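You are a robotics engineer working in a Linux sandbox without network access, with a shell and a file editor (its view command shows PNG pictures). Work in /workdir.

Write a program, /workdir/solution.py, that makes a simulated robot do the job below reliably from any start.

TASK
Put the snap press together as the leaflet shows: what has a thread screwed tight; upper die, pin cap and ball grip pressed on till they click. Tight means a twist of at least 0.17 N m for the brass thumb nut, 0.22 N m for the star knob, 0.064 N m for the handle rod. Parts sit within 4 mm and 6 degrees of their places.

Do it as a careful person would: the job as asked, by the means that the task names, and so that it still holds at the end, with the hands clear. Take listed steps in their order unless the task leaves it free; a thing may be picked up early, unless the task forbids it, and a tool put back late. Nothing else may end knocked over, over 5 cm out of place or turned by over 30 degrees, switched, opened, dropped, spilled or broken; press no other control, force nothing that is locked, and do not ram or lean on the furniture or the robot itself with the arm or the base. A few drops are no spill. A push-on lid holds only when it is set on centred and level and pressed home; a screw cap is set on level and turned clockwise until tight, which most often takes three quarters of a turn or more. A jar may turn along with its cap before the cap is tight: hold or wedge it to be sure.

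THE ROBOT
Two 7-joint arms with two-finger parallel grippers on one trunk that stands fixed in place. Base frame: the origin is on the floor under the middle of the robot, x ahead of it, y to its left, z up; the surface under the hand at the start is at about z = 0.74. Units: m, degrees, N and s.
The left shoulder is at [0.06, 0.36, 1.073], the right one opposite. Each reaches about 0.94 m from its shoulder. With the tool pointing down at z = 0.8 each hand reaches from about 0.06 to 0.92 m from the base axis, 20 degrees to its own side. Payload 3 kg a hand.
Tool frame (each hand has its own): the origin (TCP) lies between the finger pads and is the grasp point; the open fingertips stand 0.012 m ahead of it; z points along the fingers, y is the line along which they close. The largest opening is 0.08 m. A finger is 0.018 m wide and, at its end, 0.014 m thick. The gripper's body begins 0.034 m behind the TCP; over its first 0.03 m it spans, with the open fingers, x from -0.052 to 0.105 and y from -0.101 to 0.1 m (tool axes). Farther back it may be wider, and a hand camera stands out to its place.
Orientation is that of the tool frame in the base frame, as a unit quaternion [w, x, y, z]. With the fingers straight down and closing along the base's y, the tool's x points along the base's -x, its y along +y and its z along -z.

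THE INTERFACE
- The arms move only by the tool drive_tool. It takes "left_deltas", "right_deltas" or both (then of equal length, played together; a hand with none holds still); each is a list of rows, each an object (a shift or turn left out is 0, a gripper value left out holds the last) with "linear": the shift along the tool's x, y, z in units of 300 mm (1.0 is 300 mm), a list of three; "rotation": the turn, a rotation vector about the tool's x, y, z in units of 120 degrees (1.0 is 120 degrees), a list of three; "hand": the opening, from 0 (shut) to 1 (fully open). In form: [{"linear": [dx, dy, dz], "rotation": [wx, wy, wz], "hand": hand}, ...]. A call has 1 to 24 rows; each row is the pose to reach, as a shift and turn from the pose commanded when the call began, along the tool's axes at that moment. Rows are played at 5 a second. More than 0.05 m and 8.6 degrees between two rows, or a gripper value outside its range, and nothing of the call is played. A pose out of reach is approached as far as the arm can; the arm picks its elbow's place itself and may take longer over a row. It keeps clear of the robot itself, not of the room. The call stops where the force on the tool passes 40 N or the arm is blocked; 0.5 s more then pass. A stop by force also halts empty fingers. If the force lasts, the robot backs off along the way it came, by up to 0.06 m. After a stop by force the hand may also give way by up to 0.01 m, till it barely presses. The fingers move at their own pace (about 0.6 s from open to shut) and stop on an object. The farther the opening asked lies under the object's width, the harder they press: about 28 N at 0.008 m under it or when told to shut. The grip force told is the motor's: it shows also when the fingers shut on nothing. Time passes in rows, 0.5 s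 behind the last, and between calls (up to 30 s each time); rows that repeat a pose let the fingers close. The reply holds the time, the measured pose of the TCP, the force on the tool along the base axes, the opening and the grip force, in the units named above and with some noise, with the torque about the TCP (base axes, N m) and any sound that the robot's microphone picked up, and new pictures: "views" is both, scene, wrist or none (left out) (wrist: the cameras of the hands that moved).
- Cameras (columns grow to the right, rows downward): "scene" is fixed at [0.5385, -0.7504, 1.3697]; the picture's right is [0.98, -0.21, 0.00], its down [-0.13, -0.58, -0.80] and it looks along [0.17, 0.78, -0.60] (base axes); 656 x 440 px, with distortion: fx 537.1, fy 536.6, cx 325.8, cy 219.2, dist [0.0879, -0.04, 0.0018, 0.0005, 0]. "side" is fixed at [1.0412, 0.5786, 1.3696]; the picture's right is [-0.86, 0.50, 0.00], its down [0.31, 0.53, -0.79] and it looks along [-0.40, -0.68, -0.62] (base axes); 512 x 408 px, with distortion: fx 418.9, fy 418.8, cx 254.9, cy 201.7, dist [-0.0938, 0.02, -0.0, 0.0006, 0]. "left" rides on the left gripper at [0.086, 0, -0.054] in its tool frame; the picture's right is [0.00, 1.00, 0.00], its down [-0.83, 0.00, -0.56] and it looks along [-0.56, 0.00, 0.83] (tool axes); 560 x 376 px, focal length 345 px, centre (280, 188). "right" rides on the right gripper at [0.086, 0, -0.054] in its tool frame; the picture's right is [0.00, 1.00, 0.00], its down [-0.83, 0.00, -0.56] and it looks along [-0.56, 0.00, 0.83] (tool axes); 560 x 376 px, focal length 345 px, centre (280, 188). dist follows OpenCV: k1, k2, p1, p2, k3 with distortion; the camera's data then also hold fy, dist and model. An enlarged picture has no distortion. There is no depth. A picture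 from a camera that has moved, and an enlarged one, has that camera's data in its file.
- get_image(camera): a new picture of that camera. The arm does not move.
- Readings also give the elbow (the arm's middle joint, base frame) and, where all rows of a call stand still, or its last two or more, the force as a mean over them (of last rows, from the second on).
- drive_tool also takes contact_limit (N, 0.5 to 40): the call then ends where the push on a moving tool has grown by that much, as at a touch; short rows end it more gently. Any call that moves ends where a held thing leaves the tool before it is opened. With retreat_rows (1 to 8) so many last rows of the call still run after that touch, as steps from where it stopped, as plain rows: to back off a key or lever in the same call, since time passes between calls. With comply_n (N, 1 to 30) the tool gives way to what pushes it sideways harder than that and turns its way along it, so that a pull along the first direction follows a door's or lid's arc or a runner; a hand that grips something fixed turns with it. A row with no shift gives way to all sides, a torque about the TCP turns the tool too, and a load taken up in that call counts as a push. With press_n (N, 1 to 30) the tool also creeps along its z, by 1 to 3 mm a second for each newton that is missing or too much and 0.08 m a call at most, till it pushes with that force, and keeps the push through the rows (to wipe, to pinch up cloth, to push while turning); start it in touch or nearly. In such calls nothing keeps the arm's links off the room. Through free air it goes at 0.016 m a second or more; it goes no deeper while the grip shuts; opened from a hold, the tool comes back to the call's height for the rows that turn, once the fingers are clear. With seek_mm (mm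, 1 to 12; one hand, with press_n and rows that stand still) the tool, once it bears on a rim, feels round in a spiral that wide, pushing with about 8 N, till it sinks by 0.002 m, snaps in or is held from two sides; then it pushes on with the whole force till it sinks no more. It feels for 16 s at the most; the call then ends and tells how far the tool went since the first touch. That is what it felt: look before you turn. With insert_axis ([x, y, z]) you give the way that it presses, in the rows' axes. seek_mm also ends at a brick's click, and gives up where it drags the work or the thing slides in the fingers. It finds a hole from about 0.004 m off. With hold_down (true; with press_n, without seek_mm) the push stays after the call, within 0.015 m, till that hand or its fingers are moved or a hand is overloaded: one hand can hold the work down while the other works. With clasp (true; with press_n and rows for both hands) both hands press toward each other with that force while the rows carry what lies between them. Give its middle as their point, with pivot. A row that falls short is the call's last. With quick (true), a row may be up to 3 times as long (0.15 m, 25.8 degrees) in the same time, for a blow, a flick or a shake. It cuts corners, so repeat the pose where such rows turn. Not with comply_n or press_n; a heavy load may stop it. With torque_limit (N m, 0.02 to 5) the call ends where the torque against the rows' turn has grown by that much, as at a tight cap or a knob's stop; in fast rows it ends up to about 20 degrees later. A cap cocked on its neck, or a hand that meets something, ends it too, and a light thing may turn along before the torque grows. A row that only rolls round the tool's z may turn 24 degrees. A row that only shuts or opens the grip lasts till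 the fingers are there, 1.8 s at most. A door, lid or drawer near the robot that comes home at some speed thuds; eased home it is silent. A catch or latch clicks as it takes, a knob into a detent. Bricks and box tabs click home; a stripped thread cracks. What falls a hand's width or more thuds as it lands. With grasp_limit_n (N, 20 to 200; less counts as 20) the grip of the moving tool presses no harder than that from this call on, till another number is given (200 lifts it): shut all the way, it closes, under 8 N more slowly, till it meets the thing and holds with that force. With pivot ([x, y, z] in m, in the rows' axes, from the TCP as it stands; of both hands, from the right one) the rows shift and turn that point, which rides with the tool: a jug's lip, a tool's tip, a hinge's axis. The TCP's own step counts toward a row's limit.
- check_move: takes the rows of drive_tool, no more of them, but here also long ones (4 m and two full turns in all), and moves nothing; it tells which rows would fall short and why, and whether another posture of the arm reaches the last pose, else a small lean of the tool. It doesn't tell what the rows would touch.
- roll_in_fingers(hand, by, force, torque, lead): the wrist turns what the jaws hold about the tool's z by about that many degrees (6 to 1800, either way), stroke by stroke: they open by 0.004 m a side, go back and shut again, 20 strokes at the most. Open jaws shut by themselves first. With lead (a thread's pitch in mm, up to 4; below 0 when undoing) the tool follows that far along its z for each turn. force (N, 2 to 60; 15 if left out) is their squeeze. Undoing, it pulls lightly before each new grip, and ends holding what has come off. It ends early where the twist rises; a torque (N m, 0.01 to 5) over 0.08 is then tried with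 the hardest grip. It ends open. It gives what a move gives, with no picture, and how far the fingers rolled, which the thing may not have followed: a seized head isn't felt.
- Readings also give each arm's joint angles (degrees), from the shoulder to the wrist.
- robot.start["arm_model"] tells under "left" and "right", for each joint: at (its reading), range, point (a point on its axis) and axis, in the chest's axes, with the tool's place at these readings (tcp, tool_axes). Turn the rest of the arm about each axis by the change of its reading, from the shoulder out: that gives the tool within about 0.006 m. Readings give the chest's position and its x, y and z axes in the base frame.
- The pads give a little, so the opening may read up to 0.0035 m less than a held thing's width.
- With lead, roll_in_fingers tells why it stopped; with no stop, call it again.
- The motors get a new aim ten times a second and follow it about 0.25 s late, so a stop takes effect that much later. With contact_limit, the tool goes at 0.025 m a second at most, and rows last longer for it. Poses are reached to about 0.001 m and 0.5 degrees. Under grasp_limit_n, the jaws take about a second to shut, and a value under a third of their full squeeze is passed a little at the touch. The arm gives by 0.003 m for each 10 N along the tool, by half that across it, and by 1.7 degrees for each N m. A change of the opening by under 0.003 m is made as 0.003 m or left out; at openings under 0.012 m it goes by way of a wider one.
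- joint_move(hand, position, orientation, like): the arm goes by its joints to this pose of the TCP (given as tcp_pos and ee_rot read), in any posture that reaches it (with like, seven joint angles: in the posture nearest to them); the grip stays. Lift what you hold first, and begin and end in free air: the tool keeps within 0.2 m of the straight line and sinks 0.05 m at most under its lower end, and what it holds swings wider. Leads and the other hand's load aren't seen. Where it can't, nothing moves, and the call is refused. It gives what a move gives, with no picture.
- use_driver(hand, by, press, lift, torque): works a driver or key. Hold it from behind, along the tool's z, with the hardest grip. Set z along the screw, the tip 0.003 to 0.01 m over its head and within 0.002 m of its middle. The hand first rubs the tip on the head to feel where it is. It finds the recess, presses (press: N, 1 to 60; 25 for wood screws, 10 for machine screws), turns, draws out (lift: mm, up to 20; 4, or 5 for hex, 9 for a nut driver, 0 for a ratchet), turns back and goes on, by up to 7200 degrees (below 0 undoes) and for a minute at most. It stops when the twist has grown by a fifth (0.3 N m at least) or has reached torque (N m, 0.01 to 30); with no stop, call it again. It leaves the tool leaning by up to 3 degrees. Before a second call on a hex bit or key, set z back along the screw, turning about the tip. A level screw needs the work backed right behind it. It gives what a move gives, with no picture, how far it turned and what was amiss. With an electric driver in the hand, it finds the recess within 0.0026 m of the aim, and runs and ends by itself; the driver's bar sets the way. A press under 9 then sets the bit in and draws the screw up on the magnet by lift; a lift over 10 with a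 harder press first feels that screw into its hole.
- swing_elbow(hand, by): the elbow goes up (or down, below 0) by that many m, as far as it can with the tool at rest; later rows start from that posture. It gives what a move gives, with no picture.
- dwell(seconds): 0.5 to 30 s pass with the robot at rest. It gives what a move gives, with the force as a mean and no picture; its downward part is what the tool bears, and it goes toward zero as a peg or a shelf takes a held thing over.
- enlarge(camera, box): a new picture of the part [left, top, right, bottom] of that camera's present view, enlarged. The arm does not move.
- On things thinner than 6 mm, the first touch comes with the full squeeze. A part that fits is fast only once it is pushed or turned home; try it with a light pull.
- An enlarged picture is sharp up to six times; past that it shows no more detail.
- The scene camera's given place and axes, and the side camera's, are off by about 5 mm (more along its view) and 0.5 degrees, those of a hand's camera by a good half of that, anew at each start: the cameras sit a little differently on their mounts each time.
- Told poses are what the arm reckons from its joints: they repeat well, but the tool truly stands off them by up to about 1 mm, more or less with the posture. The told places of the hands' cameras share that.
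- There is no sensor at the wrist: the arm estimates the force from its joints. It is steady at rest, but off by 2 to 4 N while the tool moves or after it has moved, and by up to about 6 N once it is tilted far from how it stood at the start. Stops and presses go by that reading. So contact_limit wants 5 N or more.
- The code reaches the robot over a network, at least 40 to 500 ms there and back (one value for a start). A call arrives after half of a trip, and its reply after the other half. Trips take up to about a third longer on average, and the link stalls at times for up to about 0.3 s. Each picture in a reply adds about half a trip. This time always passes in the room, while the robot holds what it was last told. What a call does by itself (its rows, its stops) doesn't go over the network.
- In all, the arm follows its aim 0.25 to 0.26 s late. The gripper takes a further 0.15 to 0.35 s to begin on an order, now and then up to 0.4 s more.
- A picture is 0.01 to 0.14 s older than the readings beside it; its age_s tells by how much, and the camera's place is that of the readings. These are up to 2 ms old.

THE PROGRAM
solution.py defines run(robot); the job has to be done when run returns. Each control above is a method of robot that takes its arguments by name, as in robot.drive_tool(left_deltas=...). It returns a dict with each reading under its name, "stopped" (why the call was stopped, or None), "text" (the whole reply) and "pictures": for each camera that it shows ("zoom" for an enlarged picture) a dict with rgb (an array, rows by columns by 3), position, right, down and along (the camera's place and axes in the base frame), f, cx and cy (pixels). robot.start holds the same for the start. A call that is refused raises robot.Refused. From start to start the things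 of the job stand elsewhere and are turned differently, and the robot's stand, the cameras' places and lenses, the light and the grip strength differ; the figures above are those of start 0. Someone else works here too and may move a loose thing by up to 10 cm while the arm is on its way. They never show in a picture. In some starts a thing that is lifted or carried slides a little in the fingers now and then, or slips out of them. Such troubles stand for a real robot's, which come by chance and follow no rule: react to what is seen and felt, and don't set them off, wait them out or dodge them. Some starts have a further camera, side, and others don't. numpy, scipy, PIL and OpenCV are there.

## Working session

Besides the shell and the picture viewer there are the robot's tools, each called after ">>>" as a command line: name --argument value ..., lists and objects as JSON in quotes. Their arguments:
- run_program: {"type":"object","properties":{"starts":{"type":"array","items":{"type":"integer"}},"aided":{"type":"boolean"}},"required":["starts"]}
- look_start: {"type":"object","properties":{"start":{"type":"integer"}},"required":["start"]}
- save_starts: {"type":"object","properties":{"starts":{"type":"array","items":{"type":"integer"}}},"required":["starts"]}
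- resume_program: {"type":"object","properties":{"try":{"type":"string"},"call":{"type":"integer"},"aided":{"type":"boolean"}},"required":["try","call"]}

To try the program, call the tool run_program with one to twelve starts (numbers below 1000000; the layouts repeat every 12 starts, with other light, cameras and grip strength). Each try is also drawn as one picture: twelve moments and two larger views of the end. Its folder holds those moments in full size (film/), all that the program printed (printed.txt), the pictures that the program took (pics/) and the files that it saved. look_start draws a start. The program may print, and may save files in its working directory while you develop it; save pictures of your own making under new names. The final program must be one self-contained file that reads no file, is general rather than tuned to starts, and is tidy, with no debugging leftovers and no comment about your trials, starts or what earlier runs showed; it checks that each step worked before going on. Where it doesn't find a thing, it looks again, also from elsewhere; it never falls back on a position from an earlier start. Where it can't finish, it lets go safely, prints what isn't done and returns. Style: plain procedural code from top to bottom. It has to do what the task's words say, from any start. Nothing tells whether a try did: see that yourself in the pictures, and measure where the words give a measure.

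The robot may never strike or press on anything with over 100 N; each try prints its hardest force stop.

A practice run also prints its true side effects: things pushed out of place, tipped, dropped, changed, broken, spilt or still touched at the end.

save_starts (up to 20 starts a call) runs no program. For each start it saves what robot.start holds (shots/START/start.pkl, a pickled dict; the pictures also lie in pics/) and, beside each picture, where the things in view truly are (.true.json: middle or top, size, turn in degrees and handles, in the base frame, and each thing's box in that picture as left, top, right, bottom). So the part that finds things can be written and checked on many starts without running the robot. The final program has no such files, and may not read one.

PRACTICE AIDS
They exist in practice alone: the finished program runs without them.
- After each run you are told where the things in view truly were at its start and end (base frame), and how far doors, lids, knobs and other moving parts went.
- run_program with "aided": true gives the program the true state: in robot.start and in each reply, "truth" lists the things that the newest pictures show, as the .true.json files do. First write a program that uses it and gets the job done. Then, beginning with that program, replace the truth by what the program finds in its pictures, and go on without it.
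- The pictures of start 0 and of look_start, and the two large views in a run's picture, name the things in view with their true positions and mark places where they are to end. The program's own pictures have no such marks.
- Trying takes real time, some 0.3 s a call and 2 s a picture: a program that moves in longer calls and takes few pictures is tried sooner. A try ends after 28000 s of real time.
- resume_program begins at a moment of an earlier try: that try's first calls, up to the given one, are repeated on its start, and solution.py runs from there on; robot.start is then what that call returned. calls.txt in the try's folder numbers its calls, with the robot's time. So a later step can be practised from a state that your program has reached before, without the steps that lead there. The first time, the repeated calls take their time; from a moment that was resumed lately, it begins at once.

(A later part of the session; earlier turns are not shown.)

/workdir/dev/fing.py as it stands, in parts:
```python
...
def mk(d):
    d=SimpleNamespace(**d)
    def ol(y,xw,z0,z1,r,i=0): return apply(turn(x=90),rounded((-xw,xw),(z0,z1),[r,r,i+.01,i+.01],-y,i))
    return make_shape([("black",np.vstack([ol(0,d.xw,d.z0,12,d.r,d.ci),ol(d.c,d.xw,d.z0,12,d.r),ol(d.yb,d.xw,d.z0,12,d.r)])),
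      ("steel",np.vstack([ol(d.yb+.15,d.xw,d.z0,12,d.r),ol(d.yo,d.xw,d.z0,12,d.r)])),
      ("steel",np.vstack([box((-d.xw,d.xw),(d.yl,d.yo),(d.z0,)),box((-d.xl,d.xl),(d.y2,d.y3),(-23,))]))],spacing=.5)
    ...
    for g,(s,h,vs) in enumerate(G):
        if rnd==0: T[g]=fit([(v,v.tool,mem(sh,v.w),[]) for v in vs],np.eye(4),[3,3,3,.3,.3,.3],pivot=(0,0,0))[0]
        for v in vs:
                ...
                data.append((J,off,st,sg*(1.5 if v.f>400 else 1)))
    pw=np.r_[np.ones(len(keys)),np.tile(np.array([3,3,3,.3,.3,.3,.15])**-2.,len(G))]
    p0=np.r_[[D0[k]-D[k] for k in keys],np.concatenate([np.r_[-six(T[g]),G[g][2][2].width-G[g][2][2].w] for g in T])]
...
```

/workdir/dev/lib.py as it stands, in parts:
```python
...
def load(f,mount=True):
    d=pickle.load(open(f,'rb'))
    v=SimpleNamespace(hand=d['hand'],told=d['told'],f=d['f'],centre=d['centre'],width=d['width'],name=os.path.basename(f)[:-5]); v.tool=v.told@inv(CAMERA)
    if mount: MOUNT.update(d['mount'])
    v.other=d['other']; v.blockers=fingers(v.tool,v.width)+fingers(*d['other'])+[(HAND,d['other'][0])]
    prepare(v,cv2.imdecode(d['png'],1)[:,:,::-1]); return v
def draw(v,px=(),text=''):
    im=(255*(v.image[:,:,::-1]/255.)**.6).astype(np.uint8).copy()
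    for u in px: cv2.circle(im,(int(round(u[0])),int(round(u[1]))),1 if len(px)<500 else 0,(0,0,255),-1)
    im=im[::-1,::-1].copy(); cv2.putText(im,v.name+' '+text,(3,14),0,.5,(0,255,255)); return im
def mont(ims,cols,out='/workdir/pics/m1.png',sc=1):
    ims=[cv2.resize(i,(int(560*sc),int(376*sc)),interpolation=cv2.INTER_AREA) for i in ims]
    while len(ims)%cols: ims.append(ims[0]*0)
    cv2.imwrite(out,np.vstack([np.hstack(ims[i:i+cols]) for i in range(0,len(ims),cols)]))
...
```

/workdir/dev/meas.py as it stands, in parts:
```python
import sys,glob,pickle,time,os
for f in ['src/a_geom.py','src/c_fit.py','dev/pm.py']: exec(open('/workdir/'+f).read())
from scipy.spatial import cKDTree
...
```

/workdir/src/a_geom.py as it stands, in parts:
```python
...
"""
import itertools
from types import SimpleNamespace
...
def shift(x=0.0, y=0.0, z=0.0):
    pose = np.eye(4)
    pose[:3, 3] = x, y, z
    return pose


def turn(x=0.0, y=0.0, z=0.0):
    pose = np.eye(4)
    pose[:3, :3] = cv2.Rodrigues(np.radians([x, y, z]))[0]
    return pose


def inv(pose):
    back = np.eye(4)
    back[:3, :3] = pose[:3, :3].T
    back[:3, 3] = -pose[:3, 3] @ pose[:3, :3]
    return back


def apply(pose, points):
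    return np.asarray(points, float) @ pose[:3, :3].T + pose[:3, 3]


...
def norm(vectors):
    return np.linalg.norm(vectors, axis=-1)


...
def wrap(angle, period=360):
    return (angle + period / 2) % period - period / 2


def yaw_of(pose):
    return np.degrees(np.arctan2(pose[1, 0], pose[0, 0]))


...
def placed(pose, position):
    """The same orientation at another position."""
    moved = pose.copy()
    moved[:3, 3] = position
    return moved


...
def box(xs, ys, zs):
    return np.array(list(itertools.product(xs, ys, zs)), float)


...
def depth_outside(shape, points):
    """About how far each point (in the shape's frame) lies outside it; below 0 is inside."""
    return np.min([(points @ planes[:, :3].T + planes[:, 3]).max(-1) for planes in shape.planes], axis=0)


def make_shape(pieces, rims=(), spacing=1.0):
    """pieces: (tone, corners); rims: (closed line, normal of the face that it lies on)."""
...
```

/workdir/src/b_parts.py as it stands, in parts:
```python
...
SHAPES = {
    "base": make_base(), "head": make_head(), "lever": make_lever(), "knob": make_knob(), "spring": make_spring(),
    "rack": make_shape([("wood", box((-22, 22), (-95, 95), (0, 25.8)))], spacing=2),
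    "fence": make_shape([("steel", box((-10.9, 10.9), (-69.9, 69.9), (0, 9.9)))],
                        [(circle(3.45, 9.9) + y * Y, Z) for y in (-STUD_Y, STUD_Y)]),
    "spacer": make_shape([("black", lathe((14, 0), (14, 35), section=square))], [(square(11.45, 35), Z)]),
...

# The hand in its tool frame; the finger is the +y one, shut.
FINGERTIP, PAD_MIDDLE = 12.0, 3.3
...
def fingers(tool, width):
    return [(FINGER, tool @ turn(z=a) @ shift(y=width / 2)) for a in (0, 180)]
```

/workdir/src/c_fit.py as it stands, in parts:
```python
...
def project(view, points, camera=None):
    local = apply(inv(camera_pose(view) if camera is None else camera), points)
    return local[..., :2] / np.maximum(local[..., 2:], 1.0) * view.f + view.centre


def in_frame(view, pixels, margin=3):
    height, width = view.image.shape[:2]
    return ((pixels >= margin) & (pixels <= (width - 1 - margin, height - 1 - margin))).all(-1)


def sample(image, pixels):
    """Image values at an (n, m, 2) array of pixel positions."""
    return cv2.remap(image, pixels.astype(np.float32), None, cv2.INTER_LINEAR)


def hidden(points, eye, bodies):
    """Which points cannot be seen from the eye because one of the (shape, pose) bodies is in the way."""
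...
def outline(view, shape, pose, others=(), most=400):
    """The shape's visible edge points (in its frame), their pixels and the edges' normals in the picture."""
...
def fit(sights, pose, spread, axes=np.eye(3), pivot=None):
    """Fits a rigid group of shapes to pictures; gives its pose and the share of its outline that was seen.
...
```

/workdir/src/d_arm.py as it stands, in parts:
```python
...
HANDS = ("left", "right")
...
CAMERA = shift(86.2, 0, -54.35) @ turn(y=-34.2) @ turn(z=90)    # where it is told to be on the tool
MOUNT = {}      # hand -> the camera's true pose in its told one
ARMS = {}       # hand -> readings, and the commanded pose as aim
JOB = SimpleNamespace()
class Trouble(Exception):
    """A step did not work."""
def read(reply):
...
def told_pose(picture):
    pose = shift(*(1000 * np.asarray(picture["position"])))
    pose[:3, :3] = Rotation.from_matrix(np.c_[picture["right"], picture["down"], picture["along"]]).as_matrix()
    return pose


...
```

View /workdir/pics/m1.png

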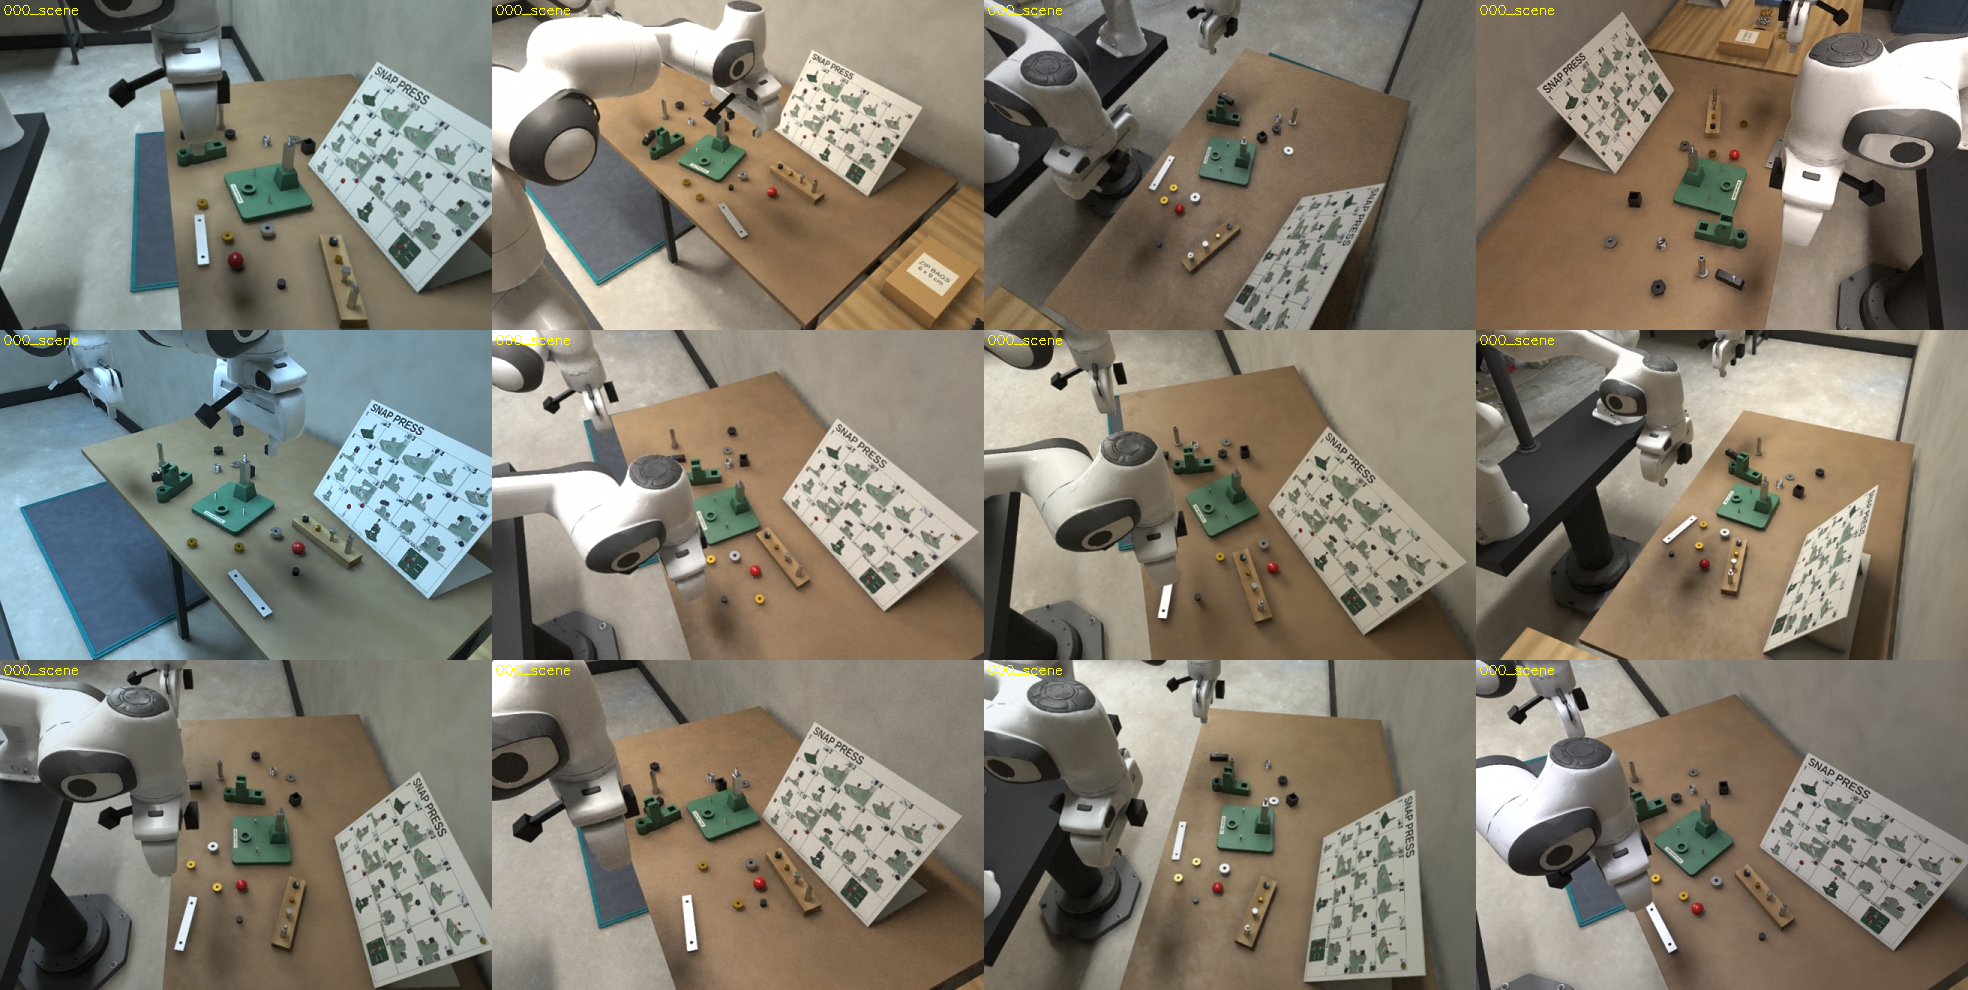

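```bash
cd /workdir && python3 - <<'EOF'
exec(open('dev/lib.py').read())
from scipy.optimize import least_squares
import json
C={9:[(763,818),(870,926),(962,816),(815,722)],5:[(783,498),(885,612),(978,532),(836,418)],6:[(1268,506),(1365,634),(1466,561),(1327,427)],3:[(1674,92),(1619,174),(1536,89),(1620,12)]}
for s,c in C.items():
    p=pickle.load(open('shots/%d/start.pkl'%s,'rb'))['pictures']['scene']
    u=(np.array(c)-[492*(s%4),330*(s//4)])/.75
    K=np.array([[p['f'],0,p['cx']],[0,p.get('fy',p['f']),p['cy']],[0,0,1]])
    n=cv2.undistortPoints(u[:,None],K,np.array(p['dist']))[:,0]
    T=inv(told_pose(p))
    def res(x):
        P=apply(T@shift(x[0],x[1],740)@turn(z=x[2]),[(0,x[3],0),(0,-x[3],0),(x[4],-x[3],x[5]),(x[4],x[3],x[5])])
        return (P[:,:2]/P[:,2:]-n).ravel()*500
    r=least_squares(res,[950,-100,0,180,150,250]); print(s,r.x,r.cost)
# tones
for s in (0,13,26,39,54,69):
  tr=json.load(open('shots/%d/pics/000_scene.true.json'%(s%12)))
  if s==0: print(str(tr)[:600])
EOF
```

```text
9 [ 936.47 -142.73    5.46  210.28  144.79  270.23] 0.710152843252891
5 [ 975.73 -228.71    9.13  211.44  143.36  265.65] 1.2689854246844534
6 [ 973.26 -135.14   15.23  213.    151.14  259.33] 0.3696924410672295
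3 [1011.7   -70.07   -2.01 -204.55  155.65  265.49] 0.8545686871809882
{'time_s': 0.0, 'things': [{'name': 'press base', 'centre': [0.747, -0.028, 0.818], 'size': [0.166, 0.166, 0.156], 'yaw': -84.0, 'tilt': 0, 'foot_top_z': [0.74, 0.896], 'box': [299, 180, 416, 298]}, {'name': 'die holder', 'centre': [0.715, -0.159, 0.75], 'size': [0.03, 0.03, 0.021], 'yaw': -109.0, 'tilt': 0, 'foot_top_z': [0.74, 0.761], 'box': [347, 297, 366, 318]}, {'name': 'cupped lower die', 'centre': [0.831, -0.232, 0.767], 'size': [0.017, 0.017, 0.021], 'yaw': -100.0, 'tilt': 0, 'foot_top_z': [0.757, 0.778], 'box': [438, 316, 451, 329]}, {'name': 'cloth fence', 'centre': [0.576, -0.148, 0
```

```bash
cd /workdir && cat >> dev/lib.py <<'EOF'
import json
TN={'press base':'base','die holder':'holder','cupped lower die':'lower die','cloth fence':'fence','square spacer':'spacer','press head':'head','clamp collar':'collar','return spring':'spring','press ram':'ram','lever block':'lever','pivot pin':'pin','brass thumb nut':'nut','star knob':'knob','brass upper die':'upper die','pin cap':'cap'}
def truth(s):
    out={}
    for f in glob.glob('/workdir/shots/%d/pics/*.true.json'%(s%12)):
        for t in json.load(open(f))['things']:
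            if t['name'] in TN: out[TN[t['name']],tuple(t['centre'])]=shift(t['centre'][0]*1000,t['centre'][1]*1000,t['foot_top_z'][0]*1000)@turn(z=t['yaw']+90)
    return [(k[0],v) for k,v in out.items()]
EOF
python3 - <<'EOF'
exec(open('dev/lib.py').read())
import matplotlib
EOF
python3 - <<'EOF'
exec(open('dev/lib.py').read())
R={}
for s in (0,13,26,39,54,69):
  for h in HANDS:
    vs=[load('runs/012_start%d/o%d%s.view'%(s,k,h),False) for k in (1,2)]
    for v in vs:
        L=np.log(v.image+8); L-=np.median(L.reshape(-1,3),0)
        F=np.dstack([L.mean(2),L[...,0]-L[...,1],L[...,2]-L[...,1]])
        R.setdefault('table',[]).extend(F[20:250:40,100:500:40].reshape(-1,3))
        for n,T in truth(s):
            sh=SHAPES[n]; c=sh.corners[0 if n in('base','head','lever') else -1] if n!='knob' else np.vstack(sh.corners); pts=c.mean(0)+.6*(c-c.mean(0)); pts=apply(T,pts)
            px=project(v,pts)
            if in_frame(v,px).all() and not hidden(pts,v.told[:3,3],v.blockers).any(): R.setdefault(n,[]).append(np.median(sample(F,px[None])[0],0))
for n,r in R.items(): print('%10s'%n,len(r),*[np.percentile(np.array(r)[:,k],[5,25,50,75,95]) for k in range(3)])
EOF
```

```text
     table 1440 [-0.61 -0.15  0.03  0.16  0.28] [-0.5  -0.04 -0.01  0.01  0.03] [-0.05 -0.    0.02  0.05  0.1 ]
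      head 18 [-0.96 -0.8  -0.73 -0.49 -0.34] [-0.47 -0.44 -0.38 -0.34 -0.29] [-0.09 -0.07 -0.03  0.03  0.1 ]
    collar 15 [-0.21 -0.15 -0.09 -0.07 -0.03] [-0.15 -0.14 -0.14 -0.13 -0.11] [0.14 0.16 0.17 0.18 0.19]
    spring 17 [-0.58 -0.44 -0.22  0.01  0.06] [-0.17 -0.16 -0.15 -0.12 -0.1 ] [0.14 0.18 0.21 0.23 0.24]
       ram 12 [-0.49 -0.38 -0.26 -0.08  0.35] [-0.17 -0.11 -0.04 -0.02  0.  ] [-0.    0.01  0.02  0.11  0.24]
     lever 14 [-1.01 -0.32 -0.21  0.06  0.31] [-0.3  -0.19 -0.18 -0.17 -0.08] [0.03 0.24 0.27 0.28 0.3 ]
      knob 15 [-1.26 -1.02 -0.89 -0.69 -0.4 ] [-0.17 -0.16 -0.14 -0.13 -0.09] [0.13 0.21 0.23 0.24 0.25]
      base 18 [-0.39 -0.37 -0.32 -0.28 -0.16] [-0.53 -0.51 -0.49 -0.48 -0.47] [0.01 0.03 0.04 0.05 0.06]
    holder 18 [-0.5  -0.28 -0.14 -0.    0.2 ] [-0.17 -0.16 -0.15 -0.14 -0.13] [0.15 0.17 0.19 0.2  0.21]
 lower die 18 [-1.22 -1.17 -0.95 -0.9  -0.8 ] [-0.17 -0.14 -0.11 -0.08  0.03] [-0.05  0.14  0.19  0.22  0.23]
    spacer 16 [-1.4  -1.32 -1.24 -1.13 -0.71] [-0.12 -0.08 -0.06 -0.03  0.01] [0.01 0.06 0.11 0.14 0.17]
       nut 35 [-0.91 -0.62 -0.26  0.5   0.68] [-0.25 -0.09  0.07  0.09  0.12] [-0.86 -0.79 -0.72 -0.41  0.13]
     fence 14 [0.45 0.6  0.7  0.75 0.79] [-0.22 -0.18 -0.18 -0.17 -0.15] [0.21 0.23 0.25 0.26 0.28]
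       pin 14 [-0.42 -0.4  -0.35 -0.27 -0.13] [-0.14 -0.12 -0.11 -0.09 -0.01] [-0.02  0.11  0.14  0.15  0.16]
 upper die 15 [-1.15 -0.99 -0.68 -0.5  -0.12] [0.04 0.1  0.12 0.16 0.22] [-1.42 -1.21 -0.88 -0.67 -0.21]
       cap 16 [-1.27 -0.96 -0.74 -0.53 -0.06] [-0.16 -0.14 -0.12 -0.09 -0.05] [0.12 0.16 0.2  0.22 0.24]Traceback (most recent call last):
  File "<stdin>", line 2, in <module>
ModuleNotFoundError: No module named 'matplotlib'
```

```bash
cd /workdir && python3 - <<'EOF'
s=open('src/b_parts.py').read()
s=s.replace('''    "rack": make_shape''','''    "leaflet": make_shape([("paper", np.vstack([box((0, 6), (-210, 210), (0,)), box((145,), (-210, 210), (266,))]))],
                          spacing=4),
    "rack": make_shape''')
s=s.replace('''# The hand in its tool frame;''','''SHAPES["first nut"] = SHAPES["second nut"] = SHAPES.pop("nut")
PERIODS = {"leaflet": 360, "base": 360, "rack": 360, "head": 360, "fence": 180, "lever": 360, "spacer": 90, "knob": 60}
RACKED = {"lower die": shift(0, 70, 17), "upper die": shift(0, 25, 16), "pin": shift(0, -20, 4), "rod": shift(0, -70, 4)}

# The hand in its tool frame;''').replace('''}

SHAPES["first nut"]''','''}
SHAPES["first nut"]''')
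open('src/b_parts.py','w').write(s)
EOF
cat > src/e_find.py <<'EOF'


# ---------------------------------------------------------------- finding things

POSES = {}          # name -> where the thing was last seen or put
FITTED = ["base"]   # what belongs to the press by now
LARGE = ("leaflet", "base", "rack", "head", "fence")


def bodies(*but):
    """Every known thing but the named ones, as (shape, pose)."""
    held = {arm.holds: arm.pose @ arm.grip for arm in ARMS.values() if arm.holds}
    return [(SHAPES[name], pose) for name, pose in {**POSES, **held}.items() if name not in but]


def calibrate(hand, views):
    """Finds how the camera sits on its mount from where its own fingers show."""
    sights = [(SimpleNamespace(**{**vars(view), "blockers": []}), view.tool, fingers(np.eye(4), view.width), [])
              for view in views if view.hand == hand]
    MOUNT[hand] = np.eye(4)
    fits = [fit(sights, shift(*(depth * CAMERA[:3, 2])), [2.5, 2.5, 2.5, 0.3, 0.3, 0.3], pivot=(0, 0, 0))
            for depth in (-12, -6, 0, 6, 12)]
    error, seen = max(fits, key=lambda found: found[1])
    if seen < 0.5:
        raise Trouble(f"the {hand} camera does not show its fingers")
    MOUNT[hand] = inv(CAMERA) @ inv(error) @ CAMERA


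def ramp(values, none, full):
    return np.clip((values - none) / (full - none), 0, 1)


def tone_maps(view):
    """How well each pixel suits each material, judged against the table's colour."""
    colour = np.log(cv2.GaussianBlur(view.image, (0, 0), 1) + 8)
    warm = colour[..., 0] - colour[..., 2]
    colour -= np.median(colour[warm > np.percentile(warm, 40)], axis=0)
    light, red, blue = colour.mean(2), colour[..., 0] - colour[..., 1], colour[..., 2] - colour[..., 1]
    grey, glare = ramp(np.minimum(-red, blue), 0.04, 0.12), ramp(light, 0.4, 0.65)
    maps = {"green": ramp(-red - np.abs(blue), 0.12, 0.28) * (1 - glare), "red": ramp(red, 0.25, 0.5),
            "wood": ramp(-blue, 0.02, 0.1), "paper": grey * ramp(light, -0.2, 0.2)}
    maps["brass"] = np.maximum(ramp(-blue, 0.12, 0.4), 0.6 * glare)
    plain = (1 - maps["green"]) * (1 - maps["red"]) * ramp(blue, -0.35, -0.15)
    edgy = ramp(cv2.GaussianBlur(norm(view.field), (0, 0), 3), 0.15, 0.5)
    maps["steel"] = plain * np.maximum(grey, 0.7 * edgy) * ramp(light, -1.2, -0.7)
    maps["black"] = plain * np.maximum(ramp(-light, 0.45, 0.9), grey * ramp(light, 1.2, -0.5))
    return maps


def uncovered(view, covering):
    """1 where the picture shows none of the bodies."""
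    mask = np.ones(view.image.shape[:2], np.float32)
    for shape, pose in covering:
        for corners in shape.corners:
            points = apply(pose, corners)
            if apply(inv(view.told), points)[:, 2].min() > 20:
                cv2.fillConvexPoly(mask, cv2.convexHull(project(view, points).round().astype(np.int32)), 0)
    return cv2.erode(mask, np.ones((5, 5)))


def tone_score(name, turned_pose, positions, views):
    """How well the thing's colour fills its outline, and no more than that, at each of the positions."""
    shape = SHAPES[name]
    cloud = np.random.default_rng(0).uniform(shape.low - (12, 12, 0), shape.high + (12, 12, 0), (4000, 3))
    depth = depth_outside(shape, cloud)
    shares = []
    for points in cloud[depth < 0][:50], cloud[(depth > 7) & (depth < 14)][:50]:
        spots = (positions[:, None] + apply(turned_pose, points)).astype(np.float32)
        tone, count = sum(sample(np.dstack([view.tones[shape.tones[0]] * view.free, view.free]).astype(np.float32),
                                 project(view, spots)).mean(1) for view in views).T
        shares.append(tone / (count + 0.2))
    return shares[0] - 0.5 * shares[1]


def members_of(name):
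    """The thing's shape, and for the rack those of the parts that still stand in it."""
    standing = [(SHAPES[part], RACKED[part]) for part in JOB.in_rack if name == "rack"]
    return [(SHAPES[name], np.eye(4))] + standing


def candidates(name, views):
    """The likeliest poses of a thing on the table, each with its merit."""
    shape, period = SHAPES[name], PERIODS.get(name, 0)
    step = np.clip(shape.radius / 6, 4, 16)
    grid = np.mgrid[450:1100:step, -650:650:step, JOB.table:JOB.table + 1].reshape(3, -1).T
    core = (grid + (0, 0, min(shape.corners[0][:, 2].mean(), 20)))[:, None]
    hint = sum(np.concatenate([sample((view.tones[shape.tones[0]] * view.free).astype(np.float32), part)[:, 0]
                               for part in np.array_split(project(view, core), 4)]) for view in views)
    grid = grid[np.argsort(-hint)[:np.clip((hint > 0.35).sum(), 1, 2500)]]
    yaws = np.arange(0, max(period, 1), 15.0) if name != "leaflet" else np.arange(-42.0, 43, 6)
    scores = np.array([tone_score(name, turn(z=yaw), grid, views) for yaw in yaws])
    found, floor = [], max(0.12, 0.5 * scores.max())
    while len(found) < (4 if name in LARGE else 7) and scores.max() > floor:
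        k, spot = np.unravel_index(scores.argmax(), scores.shape)
        alike = (abs(wrap(yaws - yaws[k], max(period, 1))) < 50)[:, None]
        scores[alike & (norm(grid - grid[spot]) < max(15, 0.4 * shape.radius))] = 0
        pose = shift(*grid[spot]) @ turn(z=yaws[k])
        sights = [(view, np.eye(4), members_of(name), bodies(name)) for view in views]
        for spread in [step, step, 1, 0, 0, 9 * bool(period)], [2, 2, 1.5, 0, 0, 3 * bool(period)]:
            pose, seen = fit(sights, pose, spread)
        tone = tone_score(name, placed(pose, 0), pose[None, :3, 3], views)[0]
        found.append((seen * np.sqrt(max(tone, 0)), name, placed(pose, [*pose[:2, 3], JOB.table])))
    return found


def detect(names, views):
    """Finds the named things, large ones first; where several claim a spot, the best fit gets it."""
    for view in views:
        view.tones = tone_maps(view)
    for batch in [[name] for name in LARGE] + [names, names]:
        for view in views:
            view.free = uncovered(view, view.blockers + bodies())
        claims = [claim for name in batch if name in names and name not in {*POSES, *JOB.in_rack}
                  for claim in candidates(name, views)]
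        for merit, name, pose in sorted(claims, key=lambda claim: -claim[0]):
            core = apply(pose, SHAPES[name].corners[0].mean(0))
            taken = any(depth_outside(shape, apply(inv(other), core)) < 6 for shape, other in bodies())
            note("claim", name, round(merit, 2), pose[:2, 3], round(yaw_of(pose)), taken)
            if name not in POSES and merit > 0.25 and not taken:
                POSES[name] = pose
                POSES.update({part: pose @ RACKED[part] for part in JOB.in_rack if name == "rack"})
EOF
cat > dev/det.py <<'EOF'
exec(open('/workdir/dev/lib.py').read())
LOG=[]
def note(*a): LOG.append(a)
ims=[]
for d in sys.argv[1:]:
    s=int(d.split('start')[1]); POSES.clear(); JOB.table=740.; JOB.in_rack=list(RACKED); LOG.clear()
    vs=[load(f,False) for f in (sorted(glob.glob(d+'/o*.view')) or sorted(glob.glob(d+'/p*.view'))[:4])]
    t=time.time()
    for h in HANDS: calibrate(h,vs)
    detect(list(SHAPES),vs); print(d,'t=%.1f'%(time.time()-t),'missing',set(SHAPES)-set(POSES))
    out=''
    for n,P in POSES.items():
        c=[T for m,T in truth(s) if n.endswith(m)]
        L=[l for l in LOG if l[1]==n]; mine=[l[2] for l in L if norm(l[3]-P[:2,3])<1e-6]
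        same=lambda l:l[1][-3:]==n[-3:] and norm(l[3]-P[:2,3])<8 and abs(wrap(l[4]-yaw_of(P),PERIODS.get(n,1)))<15
        riv=max([(l[2],l[1]) for l in LOG if not same(l) and not(l[1][-3:]==n[-3:]=='nut') and (l[1]==n or norm(l[3]-P[:2,3])<12)],default=(0,''))
        e=min([norm(T[:2,3]-P[:2,3]) for T in c],default=0); ey=wrap(yaw_of(P)-yaw_of(c[0]),PERIODS.get(n,1)) if c else 0
        out+='%s %s/%.2f%s%s; '%(n,mine[0] if mine else '',riv[0],riv[1][:4],' ERR %.1f %.0f'%(e,ey) if e>3 or abs(ey)>4 else '')
    print(out)
    for v in vs: ims.append(draw(v,np.vstack([outline(v,*b,most=300)[1] for b in bodies()]*2)))
mont(ims[:12],4,sc=.9)
EOF
python3 dev/det.py runs/012_start*
```

```text
runs/012_start0 t=19.2 missing {'spacer'}
leaflet 0.35/0.10leaf; base 0.55/0.27base; rack 0.57/0.47rack; lower die /0.00 ERR 3.9 -0; upper die /0.00 ERR 4.1 -0; pin /0.00 ERR 3.4 -0; rod /0.00; head 0.44/0.22head; fence 0.73/0.41fenc ERR 3.4 -0; first nut 0.67/0.00; collar 0.62/0.43coll; cap 0.58/0.31cap ERR 3.4 0; holder 0.58/0.41knob; second nut 0.58/0.00; ball 0.57/0.00; knob 0.55/0.43coll; ram 0.43/0.31coll; spring 0.39/0.31spri; lever 0.35/0.29leve; 
runs/012_start13 t=18.3 missing set()
leaflet 0.49/0.36leaf; base 0.46/0.22base; rack 0.5/0.48rack; lower die /0.00; upper die /0.00; pin /0.00; rod /0.00; head 0.47/0.18head; fence 0.68/0.14fenc; collar 0.66/0.37coll; knob 0.56/0.36knob; lever 0.55/0.47leve; spacer 0.5/0.26cap; cap 0.5/0.26cap; holder 0.49/0.37coll; ball 0.48/0.00; first nut 0.45/0.00; second nut 0.42/0.00; spring 0.4/0.28spri; ram 0.37/0.26ram; 
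runs/012_start26 t=16.2 missing set()
leaflet 0.58/0.50leaf; base 0.52/0.24base ERR 3.0 -0; rack 0.57/0.53rack; lower die /0.00 ERR 4.1 -0; upper die /0.00 ERR 3.7 -0; pin /0.00 ERR 3.3 -0; rod /0.00; head 0.55/0.19head; fence 0.72/0.30fenc ERR 3.6 -0; first nut 0.73/0.00 ERR 3.7 0; second nut 0.69/0.00; cap 0.68/0.30cap ERR 3.8 0; knob 0.62/0.37knob ERR 3.2 0; ball 0.61/0.00; collar 0.6/0.32coll; lever 0.6/0.53leve ERR 4.0 -1; holder 0.58/0.37knob ERR 3.0 0; spacer 0.55/0.26knob; spring 0.46/0.29spri ERR 3.4 -0; ram 0.42/0.11ram ERR 3.2 0; 
runs/012_start39 t=18.1 missing set()
leaflet 0.47/0.34leaf; base 0.48/0.25base; rack 0.48/0.32rack; lower die /0.00; upper die /0.00; pin /0.00; rod /0.00; head 0.45/0.18head; fence 0.47/0.33fenc; knob 0.69/0.29knob; lever 0.61/0.51leve ERR 4.2 -0; spacer 0.61/0.29knob ERR 4.1 -0; ram 0.55/0.31coll; first nut 0.52/0.00; second nut 0.49/0.00; collar 0.49/0.35hold ERR 5.0 -0; ball 0.42/0.00; spring 0.38/0.32spri; holder 0.31/0.35hold; cap 0.4/0.38cap ERR 533.9 0; 
runs/012_start54 t=16.8 missing set()
leaflet 0.4/0.31leaf; base 0.41/0.23base; rack 0.41/0.29rack; lower die /0.00 ERR 3.9 -0; upper die /0.00 ERR 4.2 -0; pin /0.00 ERR 3.9 -0; rod /0.00; head 0.41/0.16head; fence 0.67/0.51fenc ERR 4.4 0; lever 0.6/0.51leve ERR 3.0 -0; ram 0.57/0.26ram ERR 3.2 -0; first nut 0.55/0.00 ERR 3.4 -0; collar 0.54/0.39hold; knob 0.49/0.30knob; second nut 0.48/0.00 ERR 3.1 -0; spring 0.44/0.33spri; cap 0.44/0.25cap ERR 4.1 0; spacer 0.42/0.20cap; holder 0.4/0.39hold ERR 4.3 0; ball 0.38/0.00; 
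runs/012_start69 t=17.2 missing set()
leaflet 0.5/0.42leaf; base 0.53/0.27base; rack 0.5/0.35rack; lower die /0.00 ERR 3.1 -0; upper die /0.00 ERR 3.0 -0; pin /0.00; rod /0.00; head 0.44/0.17head; fence 0.62/0.39fenc; first nut 0.71/0.00; knob 0.67/0.33knob; second nut 0.65/0.00 ERR 3.0 -0; cap 0.59/0.28cap ERR 3.0 0; ball 0.58/0.00; collar 0.57/0.38coll; ram 0.56/0.31spri; holder 0.52/0.38coll; spacer 0.44/0.25knob; lever 0.43/0.43leve; spring 0.4/0.31spri; 
```

View /workdir/pics/m1.png

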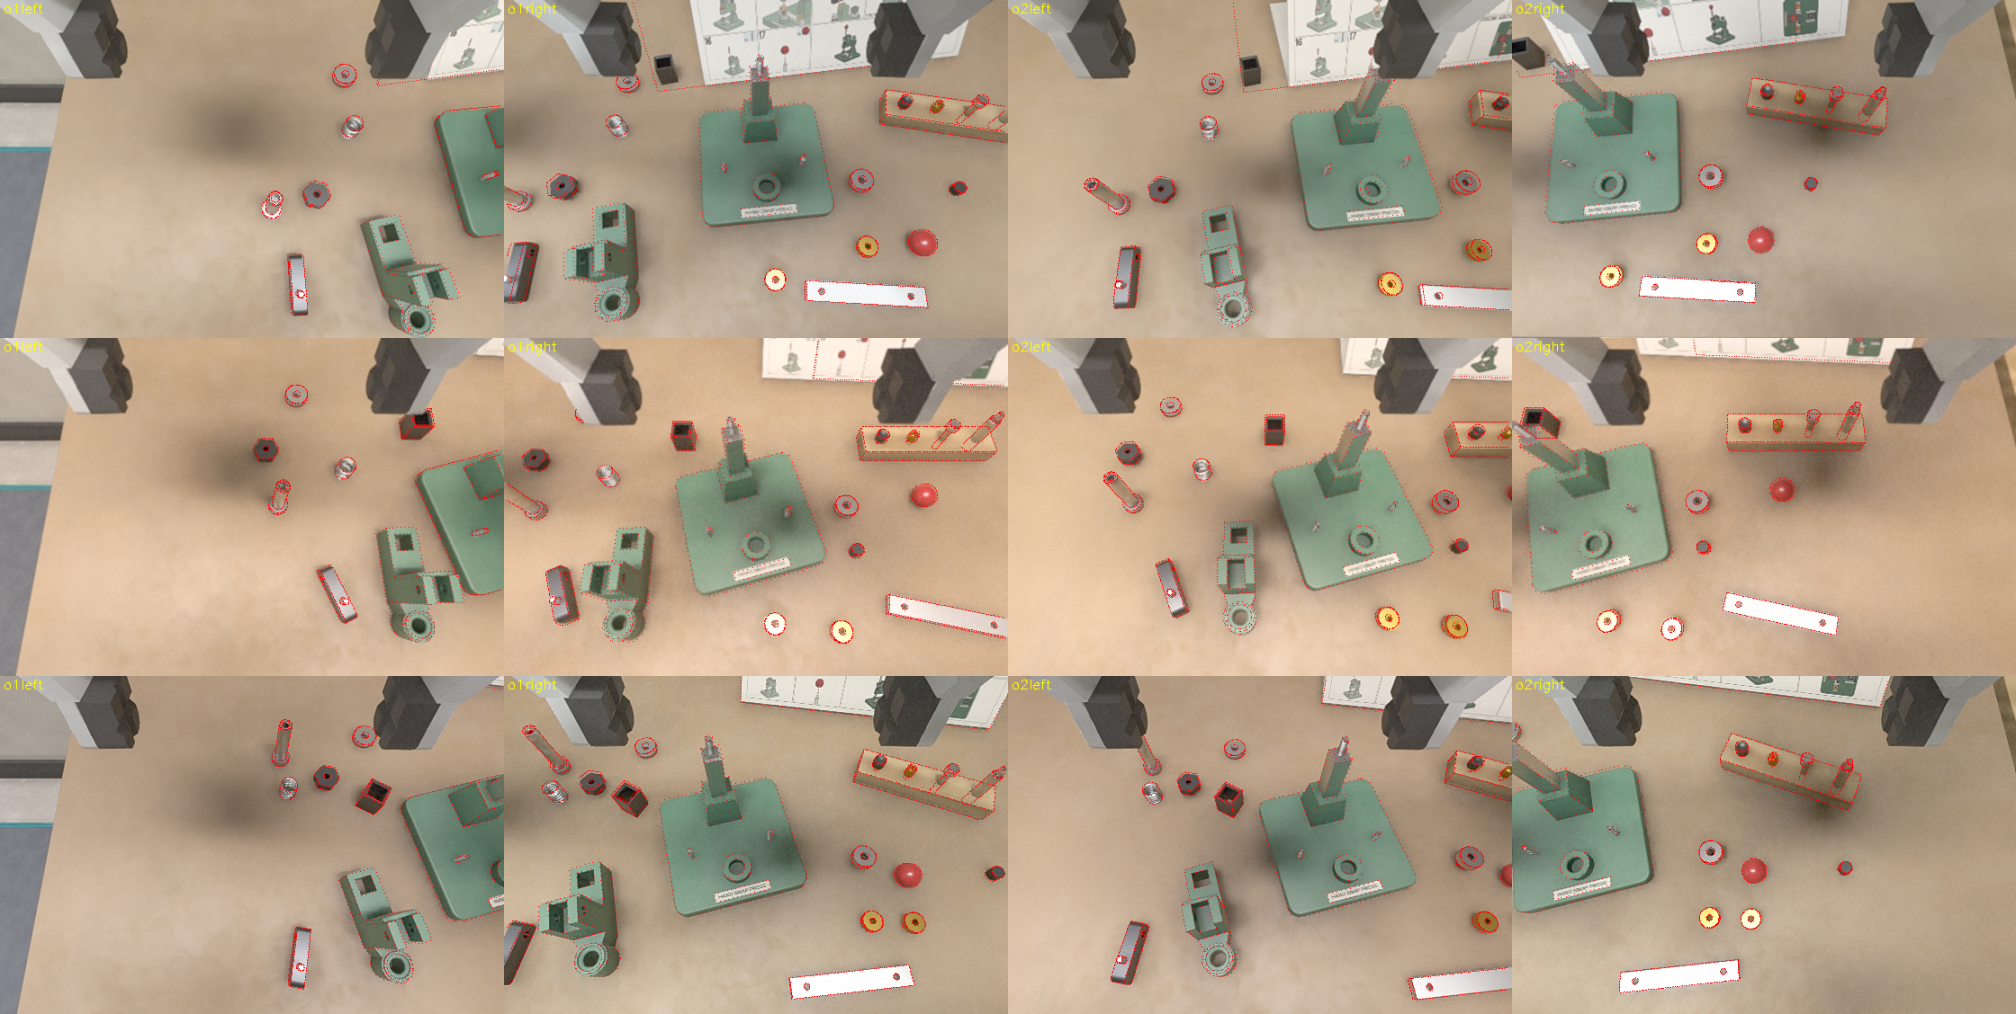

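```bash
cd /workdir && sed -i 's/np.array(\[3,3,3,.3,.3,.3,.15\])/np.array([3,3,5,.02,.3,.3,.15])/; s/^D=dict(.*/D=dict(xw=8.52,z0=-5.33,r=3.9,yb=9.38,yo=14.34,yl=8.14,xl=10.3,y2=17.4,y3=28.5)/; s/ol(0,d.xw,d.z0,12,d.r,d.ci),ol(d.c,d.xw,d.z0,12,d.r)/ol(0,d.xw,d.z0,12,d.r)/; s/np.eye(4),\[3,3,3,.3,.3,.3\],pivot=(0,0,0))\[0\]/shift(*(-(g in(9,11))*8*CAMERA[:3,2])),[3,3,3,.3,.3,.3],pivot=(0,0,0))[0]/' dev/fing.py && python3 dev/fing.py | tail -13
```

```text
0.75 {'xw': 8.53, 'z0': -5.33, 'r': 3.89, 'yb': 9.37, 'yo': 14.33, 'yl': 8.13, 'xl': 10.26, 'y2': 17.45, 'y3': 28.61}
0 left [-2.27  0.88  1.75  0.22  0.12 -0.11] -0.08 [ 0.    0.   -0.05  0.12 -0.08  0.04] 0.75
0 right [-1.32 -0.95 -4.58  0.51  0.15 -0.22] 0.13 [-0.01 -0.06 -0.03 -0.09  0.09 -0.11] 0.74
13 left [-0.74 -0.77 -0.16  0.09 -0.04  0.03] -0.05 [ 0.   -0.01 -0.04 -0.1  -0.07 -0.06] 0.75
13 right [ 1.08  2.5  -1.56  0.22 -0.22  0.32] 0.05 [ 0.01 -0.02 -0.02 -0.03  0.12 -0.05] 0.71
26 left [ 1.51 -1.64  0.26  0.04  0.03 -0.1 ] -0.13 [ 0.01 -0.01 -0.05 -0.13 -0.1  -0.07] 0.76
26 right [-0.99 -1.44  2.69  0.23  0.06 -0.08] 0.02 [-0.01 -0.03 -0.03 -0.04 -0.09 -0.07] 0.75
39 left [ 1.93 -0.28  2.84  0.19 -0.08  0.12] -0.04 [-0.02  0.   -0.03  0.02 -0.15  0.01] 0.75
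39 right [ 2.11 -1.5  -3.87  0.09  0.01 -0.05] 0.08 [ 0.01 -0.03 -0.05 -0.09  0.03 -0.07] 0.72
54 left [-4.01 -0.09  2.51  0.4  -0.01  0.01] -0.04 [-0.01 -0.01 -0.04 -0.03 -0.14 -0.04] 0.74
54 right [-1.09  1.1   7.88  0.24 -0.02  0.04] 0.07 [-0.02 -0.07 -0.06 -0.14 -0.14 -0.21] 0.72
69 left [ 0.14 -0.85  0.48  0.06 -0.1   0.11] 0.04 [-0.   -0.01 -0.03 -0.1  -0.13 -0.06] 0.75
69 right [-1.49 -3.74 10.04  0.15 -0.02  0.03] -0.06 [-3.51 -1.93  2.45  0.68 -0.02  1.09] 0.46
```

```bash
cd /workdir && sed -i 's/\[3,3,5,.02,.3,.3,.15\]/[3,3,5,.3,.03,.3,.15]/' dev/fing.py && python3 dev/fing.py | tail -13
```

```text
0.75 {'xw': 8.54, 'z0': -5.32, 'r': 3.9, 'yb': 9.37, 'yo': 14.33, 'yl': 8.13, 'xl': 10.39, 'y2': 17.51, 'y3': 28.7}
0 left [-2.58  0.53  1.91  0.    0.31 -0.1 ] -0.08 [-0.01 -0.02 -0.04 -0.04 -0.2  -0.06] 0.75
0 right [-1.35 -1.81 -4.22  0.02  0.16 -0.22] 0.13 [ 0.   -0.05 -0.   -0.09 -0.28 -0.11] 0.74
13 left [-0.56 -0.94 -0.1  -0.   -0.15  0.03] -0.05 [ 0.    0.   -0.04 -0.01 -0.07  0.01] 0.74
13 right [ 1.08  2.13 -1.41  0.   -0.22  0.32] 0.05 [ 0.01 -0.01 -0.02 -0.02  0.03 -0.03] 0.72
26 left [ 1.85 -1.71  0.31 -0.   -0.16 -0.1 ] -0.14 [-0.    0.02 -0.03  0.04 -0.04  0.05] 0.76
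26 right [-1.03 -1.81  2.85  0.    0.08 -0.08] 0.02 [-0.01 -0.03 -0.03 -0.06 -0.25 -0.08] 0.75
39 left [ 1.88 -0.58  2.96  0.   -0.05  0.12] -0.04 [-0.02 -0.   -0.04 -0.02 -0.24 -0.01] 0.74
39 right [ 2.28 -1.67 -3.79 -0.   -0.08 -0.05] 0.08 [ 0.   -0.01 -0.04 -0.02  0.02 -0.02] 0.73
54 left [-4.01 -0.71  2.77  0.01 -0.01  0.01] -0.04 [-0.03 -0.01 -0.05 -0.03 -0.45 -0.04] 0.75
54 right [-1.13  0.74  8.03  0.   -0.    0.04] 0.06 [-0.04 -0.07 -0.08 -0.15 -0.33 -0.21] 0.71
69 left [ 0.32 -0.96  0.53 -0.   -0.2   0.11] 0.04 [-0.    0.01 -0.03 -0.01 -0.11  0.01] 0.74
69 right [-1.52 -3.97 10.15  0.    0.    0.03] -0.05 [-0.02  0.   -0.03 -0.01 -0.13 -0.01] 0.83
```

```bash
cd /workdir && python3 - <<'EOF'
s=open('src/e_find.py').read()
s=s.replace("[2.5, 2.5, 2.5, 0.3, 0.3, 0.3]","[2.5, 2.5, 2.5, 0.25, 0.08, 0.25]")
s=s.replace('''def ramp(''','''def match_cameras(views):
    """Turns each camera a little about its fingers, until both see the large things in the same places."""
    names = [name for name in LARGE[1:] if name in POSES]
    for hand in HANDS:
        sights = [(view, view.tool, [(SHAPES[name], inv(view.tool) @ POSES[name]) for name in names], [])
                  for view in views if view.hand == hand]
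        error, _ = fit(sights, np.eye(4), [0.02, 0.02, 0.02, 0.3, 0.3, 0.03], pivot=(0, 0, 0))
        MOUNT[hand] = inv(CAMERA) @ inv(placed(error, 0)) @ CAMERA @ MOUNT[hand]


def ramp(''')
s=s.replace('''"wood": ramp(-blue, 0.02, 0.1), "paper": grey * ramp(light, -0.2, 0.2)}''','''"wood": ramp(-blue, 0.02, 0.1), "paper": grey * ramp(light, -0.2, 0.2),
            "table": ramp(np.maximum(abs(red), abs(blue)), 0.16, 0.09)}''')
a=s.index('def tone_score'); b=s.index('def members_of')
s=s[:a]+'''@functools.cache
def probes(name):
    """Points inside a thing, and points on the table round it."""
    shape = SHAPES[name]
    cloud = np.random.default_rng(0).uniform(shape.low - (16, 16, 0), shape.high + (16, 16, 0), (20000, 3))
    depth, count = depth_outside(shape, cloud), int(30 + shape.radius / 2)
    return cloud[depth < 0][:count], cloud[(depth > 8) & (depth < 16) & (cloud[:, 2] < 10)][:30]


def tone_share(tone, spots, views):
    """For each row of points, the share that has this tone, of those that are in sight."""
    layers = (np.dstack([view.tones[tone] * view.free, view.free]).astype(np.float32) for view in views)
    suits, count = sum(sample(layer, project(view, spots)).mean(1) for view, layer in zip(views, layers)).T
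    return suits / (count + 0.25)


def tone_score(name, turned_pose, positions, views):
    """How well the thing's colour fills its outline, with the table round it, at each of the positions."""
    inside, around = (positions[:, None] + apply(turned_pose, points) for points in probes(name))
    return tone_share(SHAPES[name].tones[0], inside, views) * (0.3 + 0.7 * tone_share("table", around, views))


'''+s[b:]
a=s.index('    hint = sum('); b=s.index('    grid = grid[np.argsort')
s=s[:a]+'''    hint = np.concatenate([tone_share(shape.tones[0], part, views) for part in np.array_split(core, 4)])
'''+s[b:].replace('hint > 0.35','hint > 0.2')
open('src/e_find.py','w').write(s)
s=open('src/a_geom.py').read().replace('import itertools','import functools\nimport itertools'); open('src/a_geom.py','w').write(s)
s=open('dev/det.py').read().replace("detect(list(SHAPES),vs);","detect(['base'],vs); match_cameras(vs); POSES.clear(); detect(list(SHAPES),vs);").replace("e>3 or","e>3.5 or").replace("ims[:12]","ims[-12:]"); open('dev/det.py','w').write(s)
EOF
python3 dev/det.py runs/012_start{13,26,69,0,39,54}
```

```text
runs/012_start13 t=17.7 missing set()
leaflet 0.5/0.48leaf; base 0.67/0.31base; rack 0.52/0.38rack; lower die /0.00; upper die /0.00; pin /0.00; rod /0.00; head 0.53/0.18head; fence 0.7/0.51fenc; collar 0.69/0.37coll; holder 0.62/0.37coll; knob 0.61/0.36knob; cap 0.58/0.27cap; lever 0.58/0.50leve; first nut 0.55/0.00; second nut 0.53/0.00; spacer 0.52/0.27cap; ball 0.47/0.00; ram 0.45/0.29coll; spring 0.41/0.32spri; 
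runs/012_start26 t=14.5 missing set()
leaflet 0.5/0.38leaf; base 0.71/0.32base; rack 0.57/0.41rack; lower die /0.00; upper die /0.00; pin /0.00; rod /0.00; head 0.57/0.20head; fence 0.82/0.50fenc; collar 0.74/0.32coll; first nut 0.7/0.00; knob 0.7/0.39knob; second nut 0.7/0.00; holder 0.64/0.39knob; cap 0.63/0.26cap; ball 0.61/0.00; spacer 0.57/0.26cap; lever 0.54/0.15leve ERR 2.3 180; spring 0.52/0.31spri; ram 0.51/0.31spri; 
runs/012_start69 t=16.9 missing set()
leaflet 0.5/0.40leaf; base 0.7/0.37base; rack 0.31/0.24rack; lower die /0.00 ERR 141.5 -0; upper die /0.00 ERR 51.5 -0; pin /0.00 ERR 38.5 -0; rod /0.00; head 0.57/0.19head; fence 0.61/0.42fenc; first nut 0.73/0.00; collar 0.7/0.36coll; second nut 0.64/0.00; knob 0.63/0.38hold; holder 0.61/0.38hold; ram 0.59/0.33spri; spacer 0.55/0.27cap; ball 0.55/0.00; cap 0.52/0.28cap; spring 0.49/0.34spri; lever 0.61/0.50leve; 
runs/012_start0 t=15.8 missing set()
leaflet 0.56/0.42leaf; base 0.69/0.36base; rack 0.58/0.42rack; lower die /0.00; upper die /0.00; pin /0.00; rod /0.00; head 0.49/0.19head; fence 0.84/0.38fenc; collar 0.73/0.51coll; holder 0.65/0.41hold; knob 0.65/0.51coll; first nut 0.65/0.00; second nut 0.61/0.00; ball 0.56/0.00; cap 0.55/0.28cap; lever 0.55/0.49leve; ram 0.54/0.31coll; spacer 0.54/0.28cap; spring 0.49/0.29spri ERR 3.6 0; 
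runs/012_start39 t=16.6 missing set()
leaflet 0.34/0.27leaf; base 0.71/0.35base; rack 0.58/0.39rack; lower die /0.00; upper die /0.00; pin /0.00; rod /0.00; head 0.53/0.19head; fence 0.74/0.20fenc; first nut 0.76/0.00; second nut 0.72/0.00; collar 0.71/0.40coll ERR 3.9 0; knob 0.65/0.36hold; spacer 0.61/0.31knob; ball 0.58/0.00; ram 0.55/0.31spri; holder 0.52/0.40coll; lever 0.5/0.16leve ERR 2.1 -180; spring 0.47/0.35cap ERR 3.8 0; cap 0.57/0.35cap; 
runs/012_start54 t=17.4 missing set()
leaflet 0.42/0.34leaf; base 0.64/0.34base; rack 0.45/0.30rack; lower die /0.00; upper die /0.00; pin /0.00; rod /0.00; head 0.49/0.17head; fence 0.63/0.44fenc; collar 0.64/0.36hold; first nut 0.64/0.00; knob 0.63/0.28knob; second nut 0.62/0.00; ram 0.6/0.30spri; cap 0.53/0.26cap; holder 0.51/0.36hold; spacer 0.49/0.26cap; ball 0.47/0.00; spring 0.46/0.30spri; lever 0.59/0.50leve; 
```

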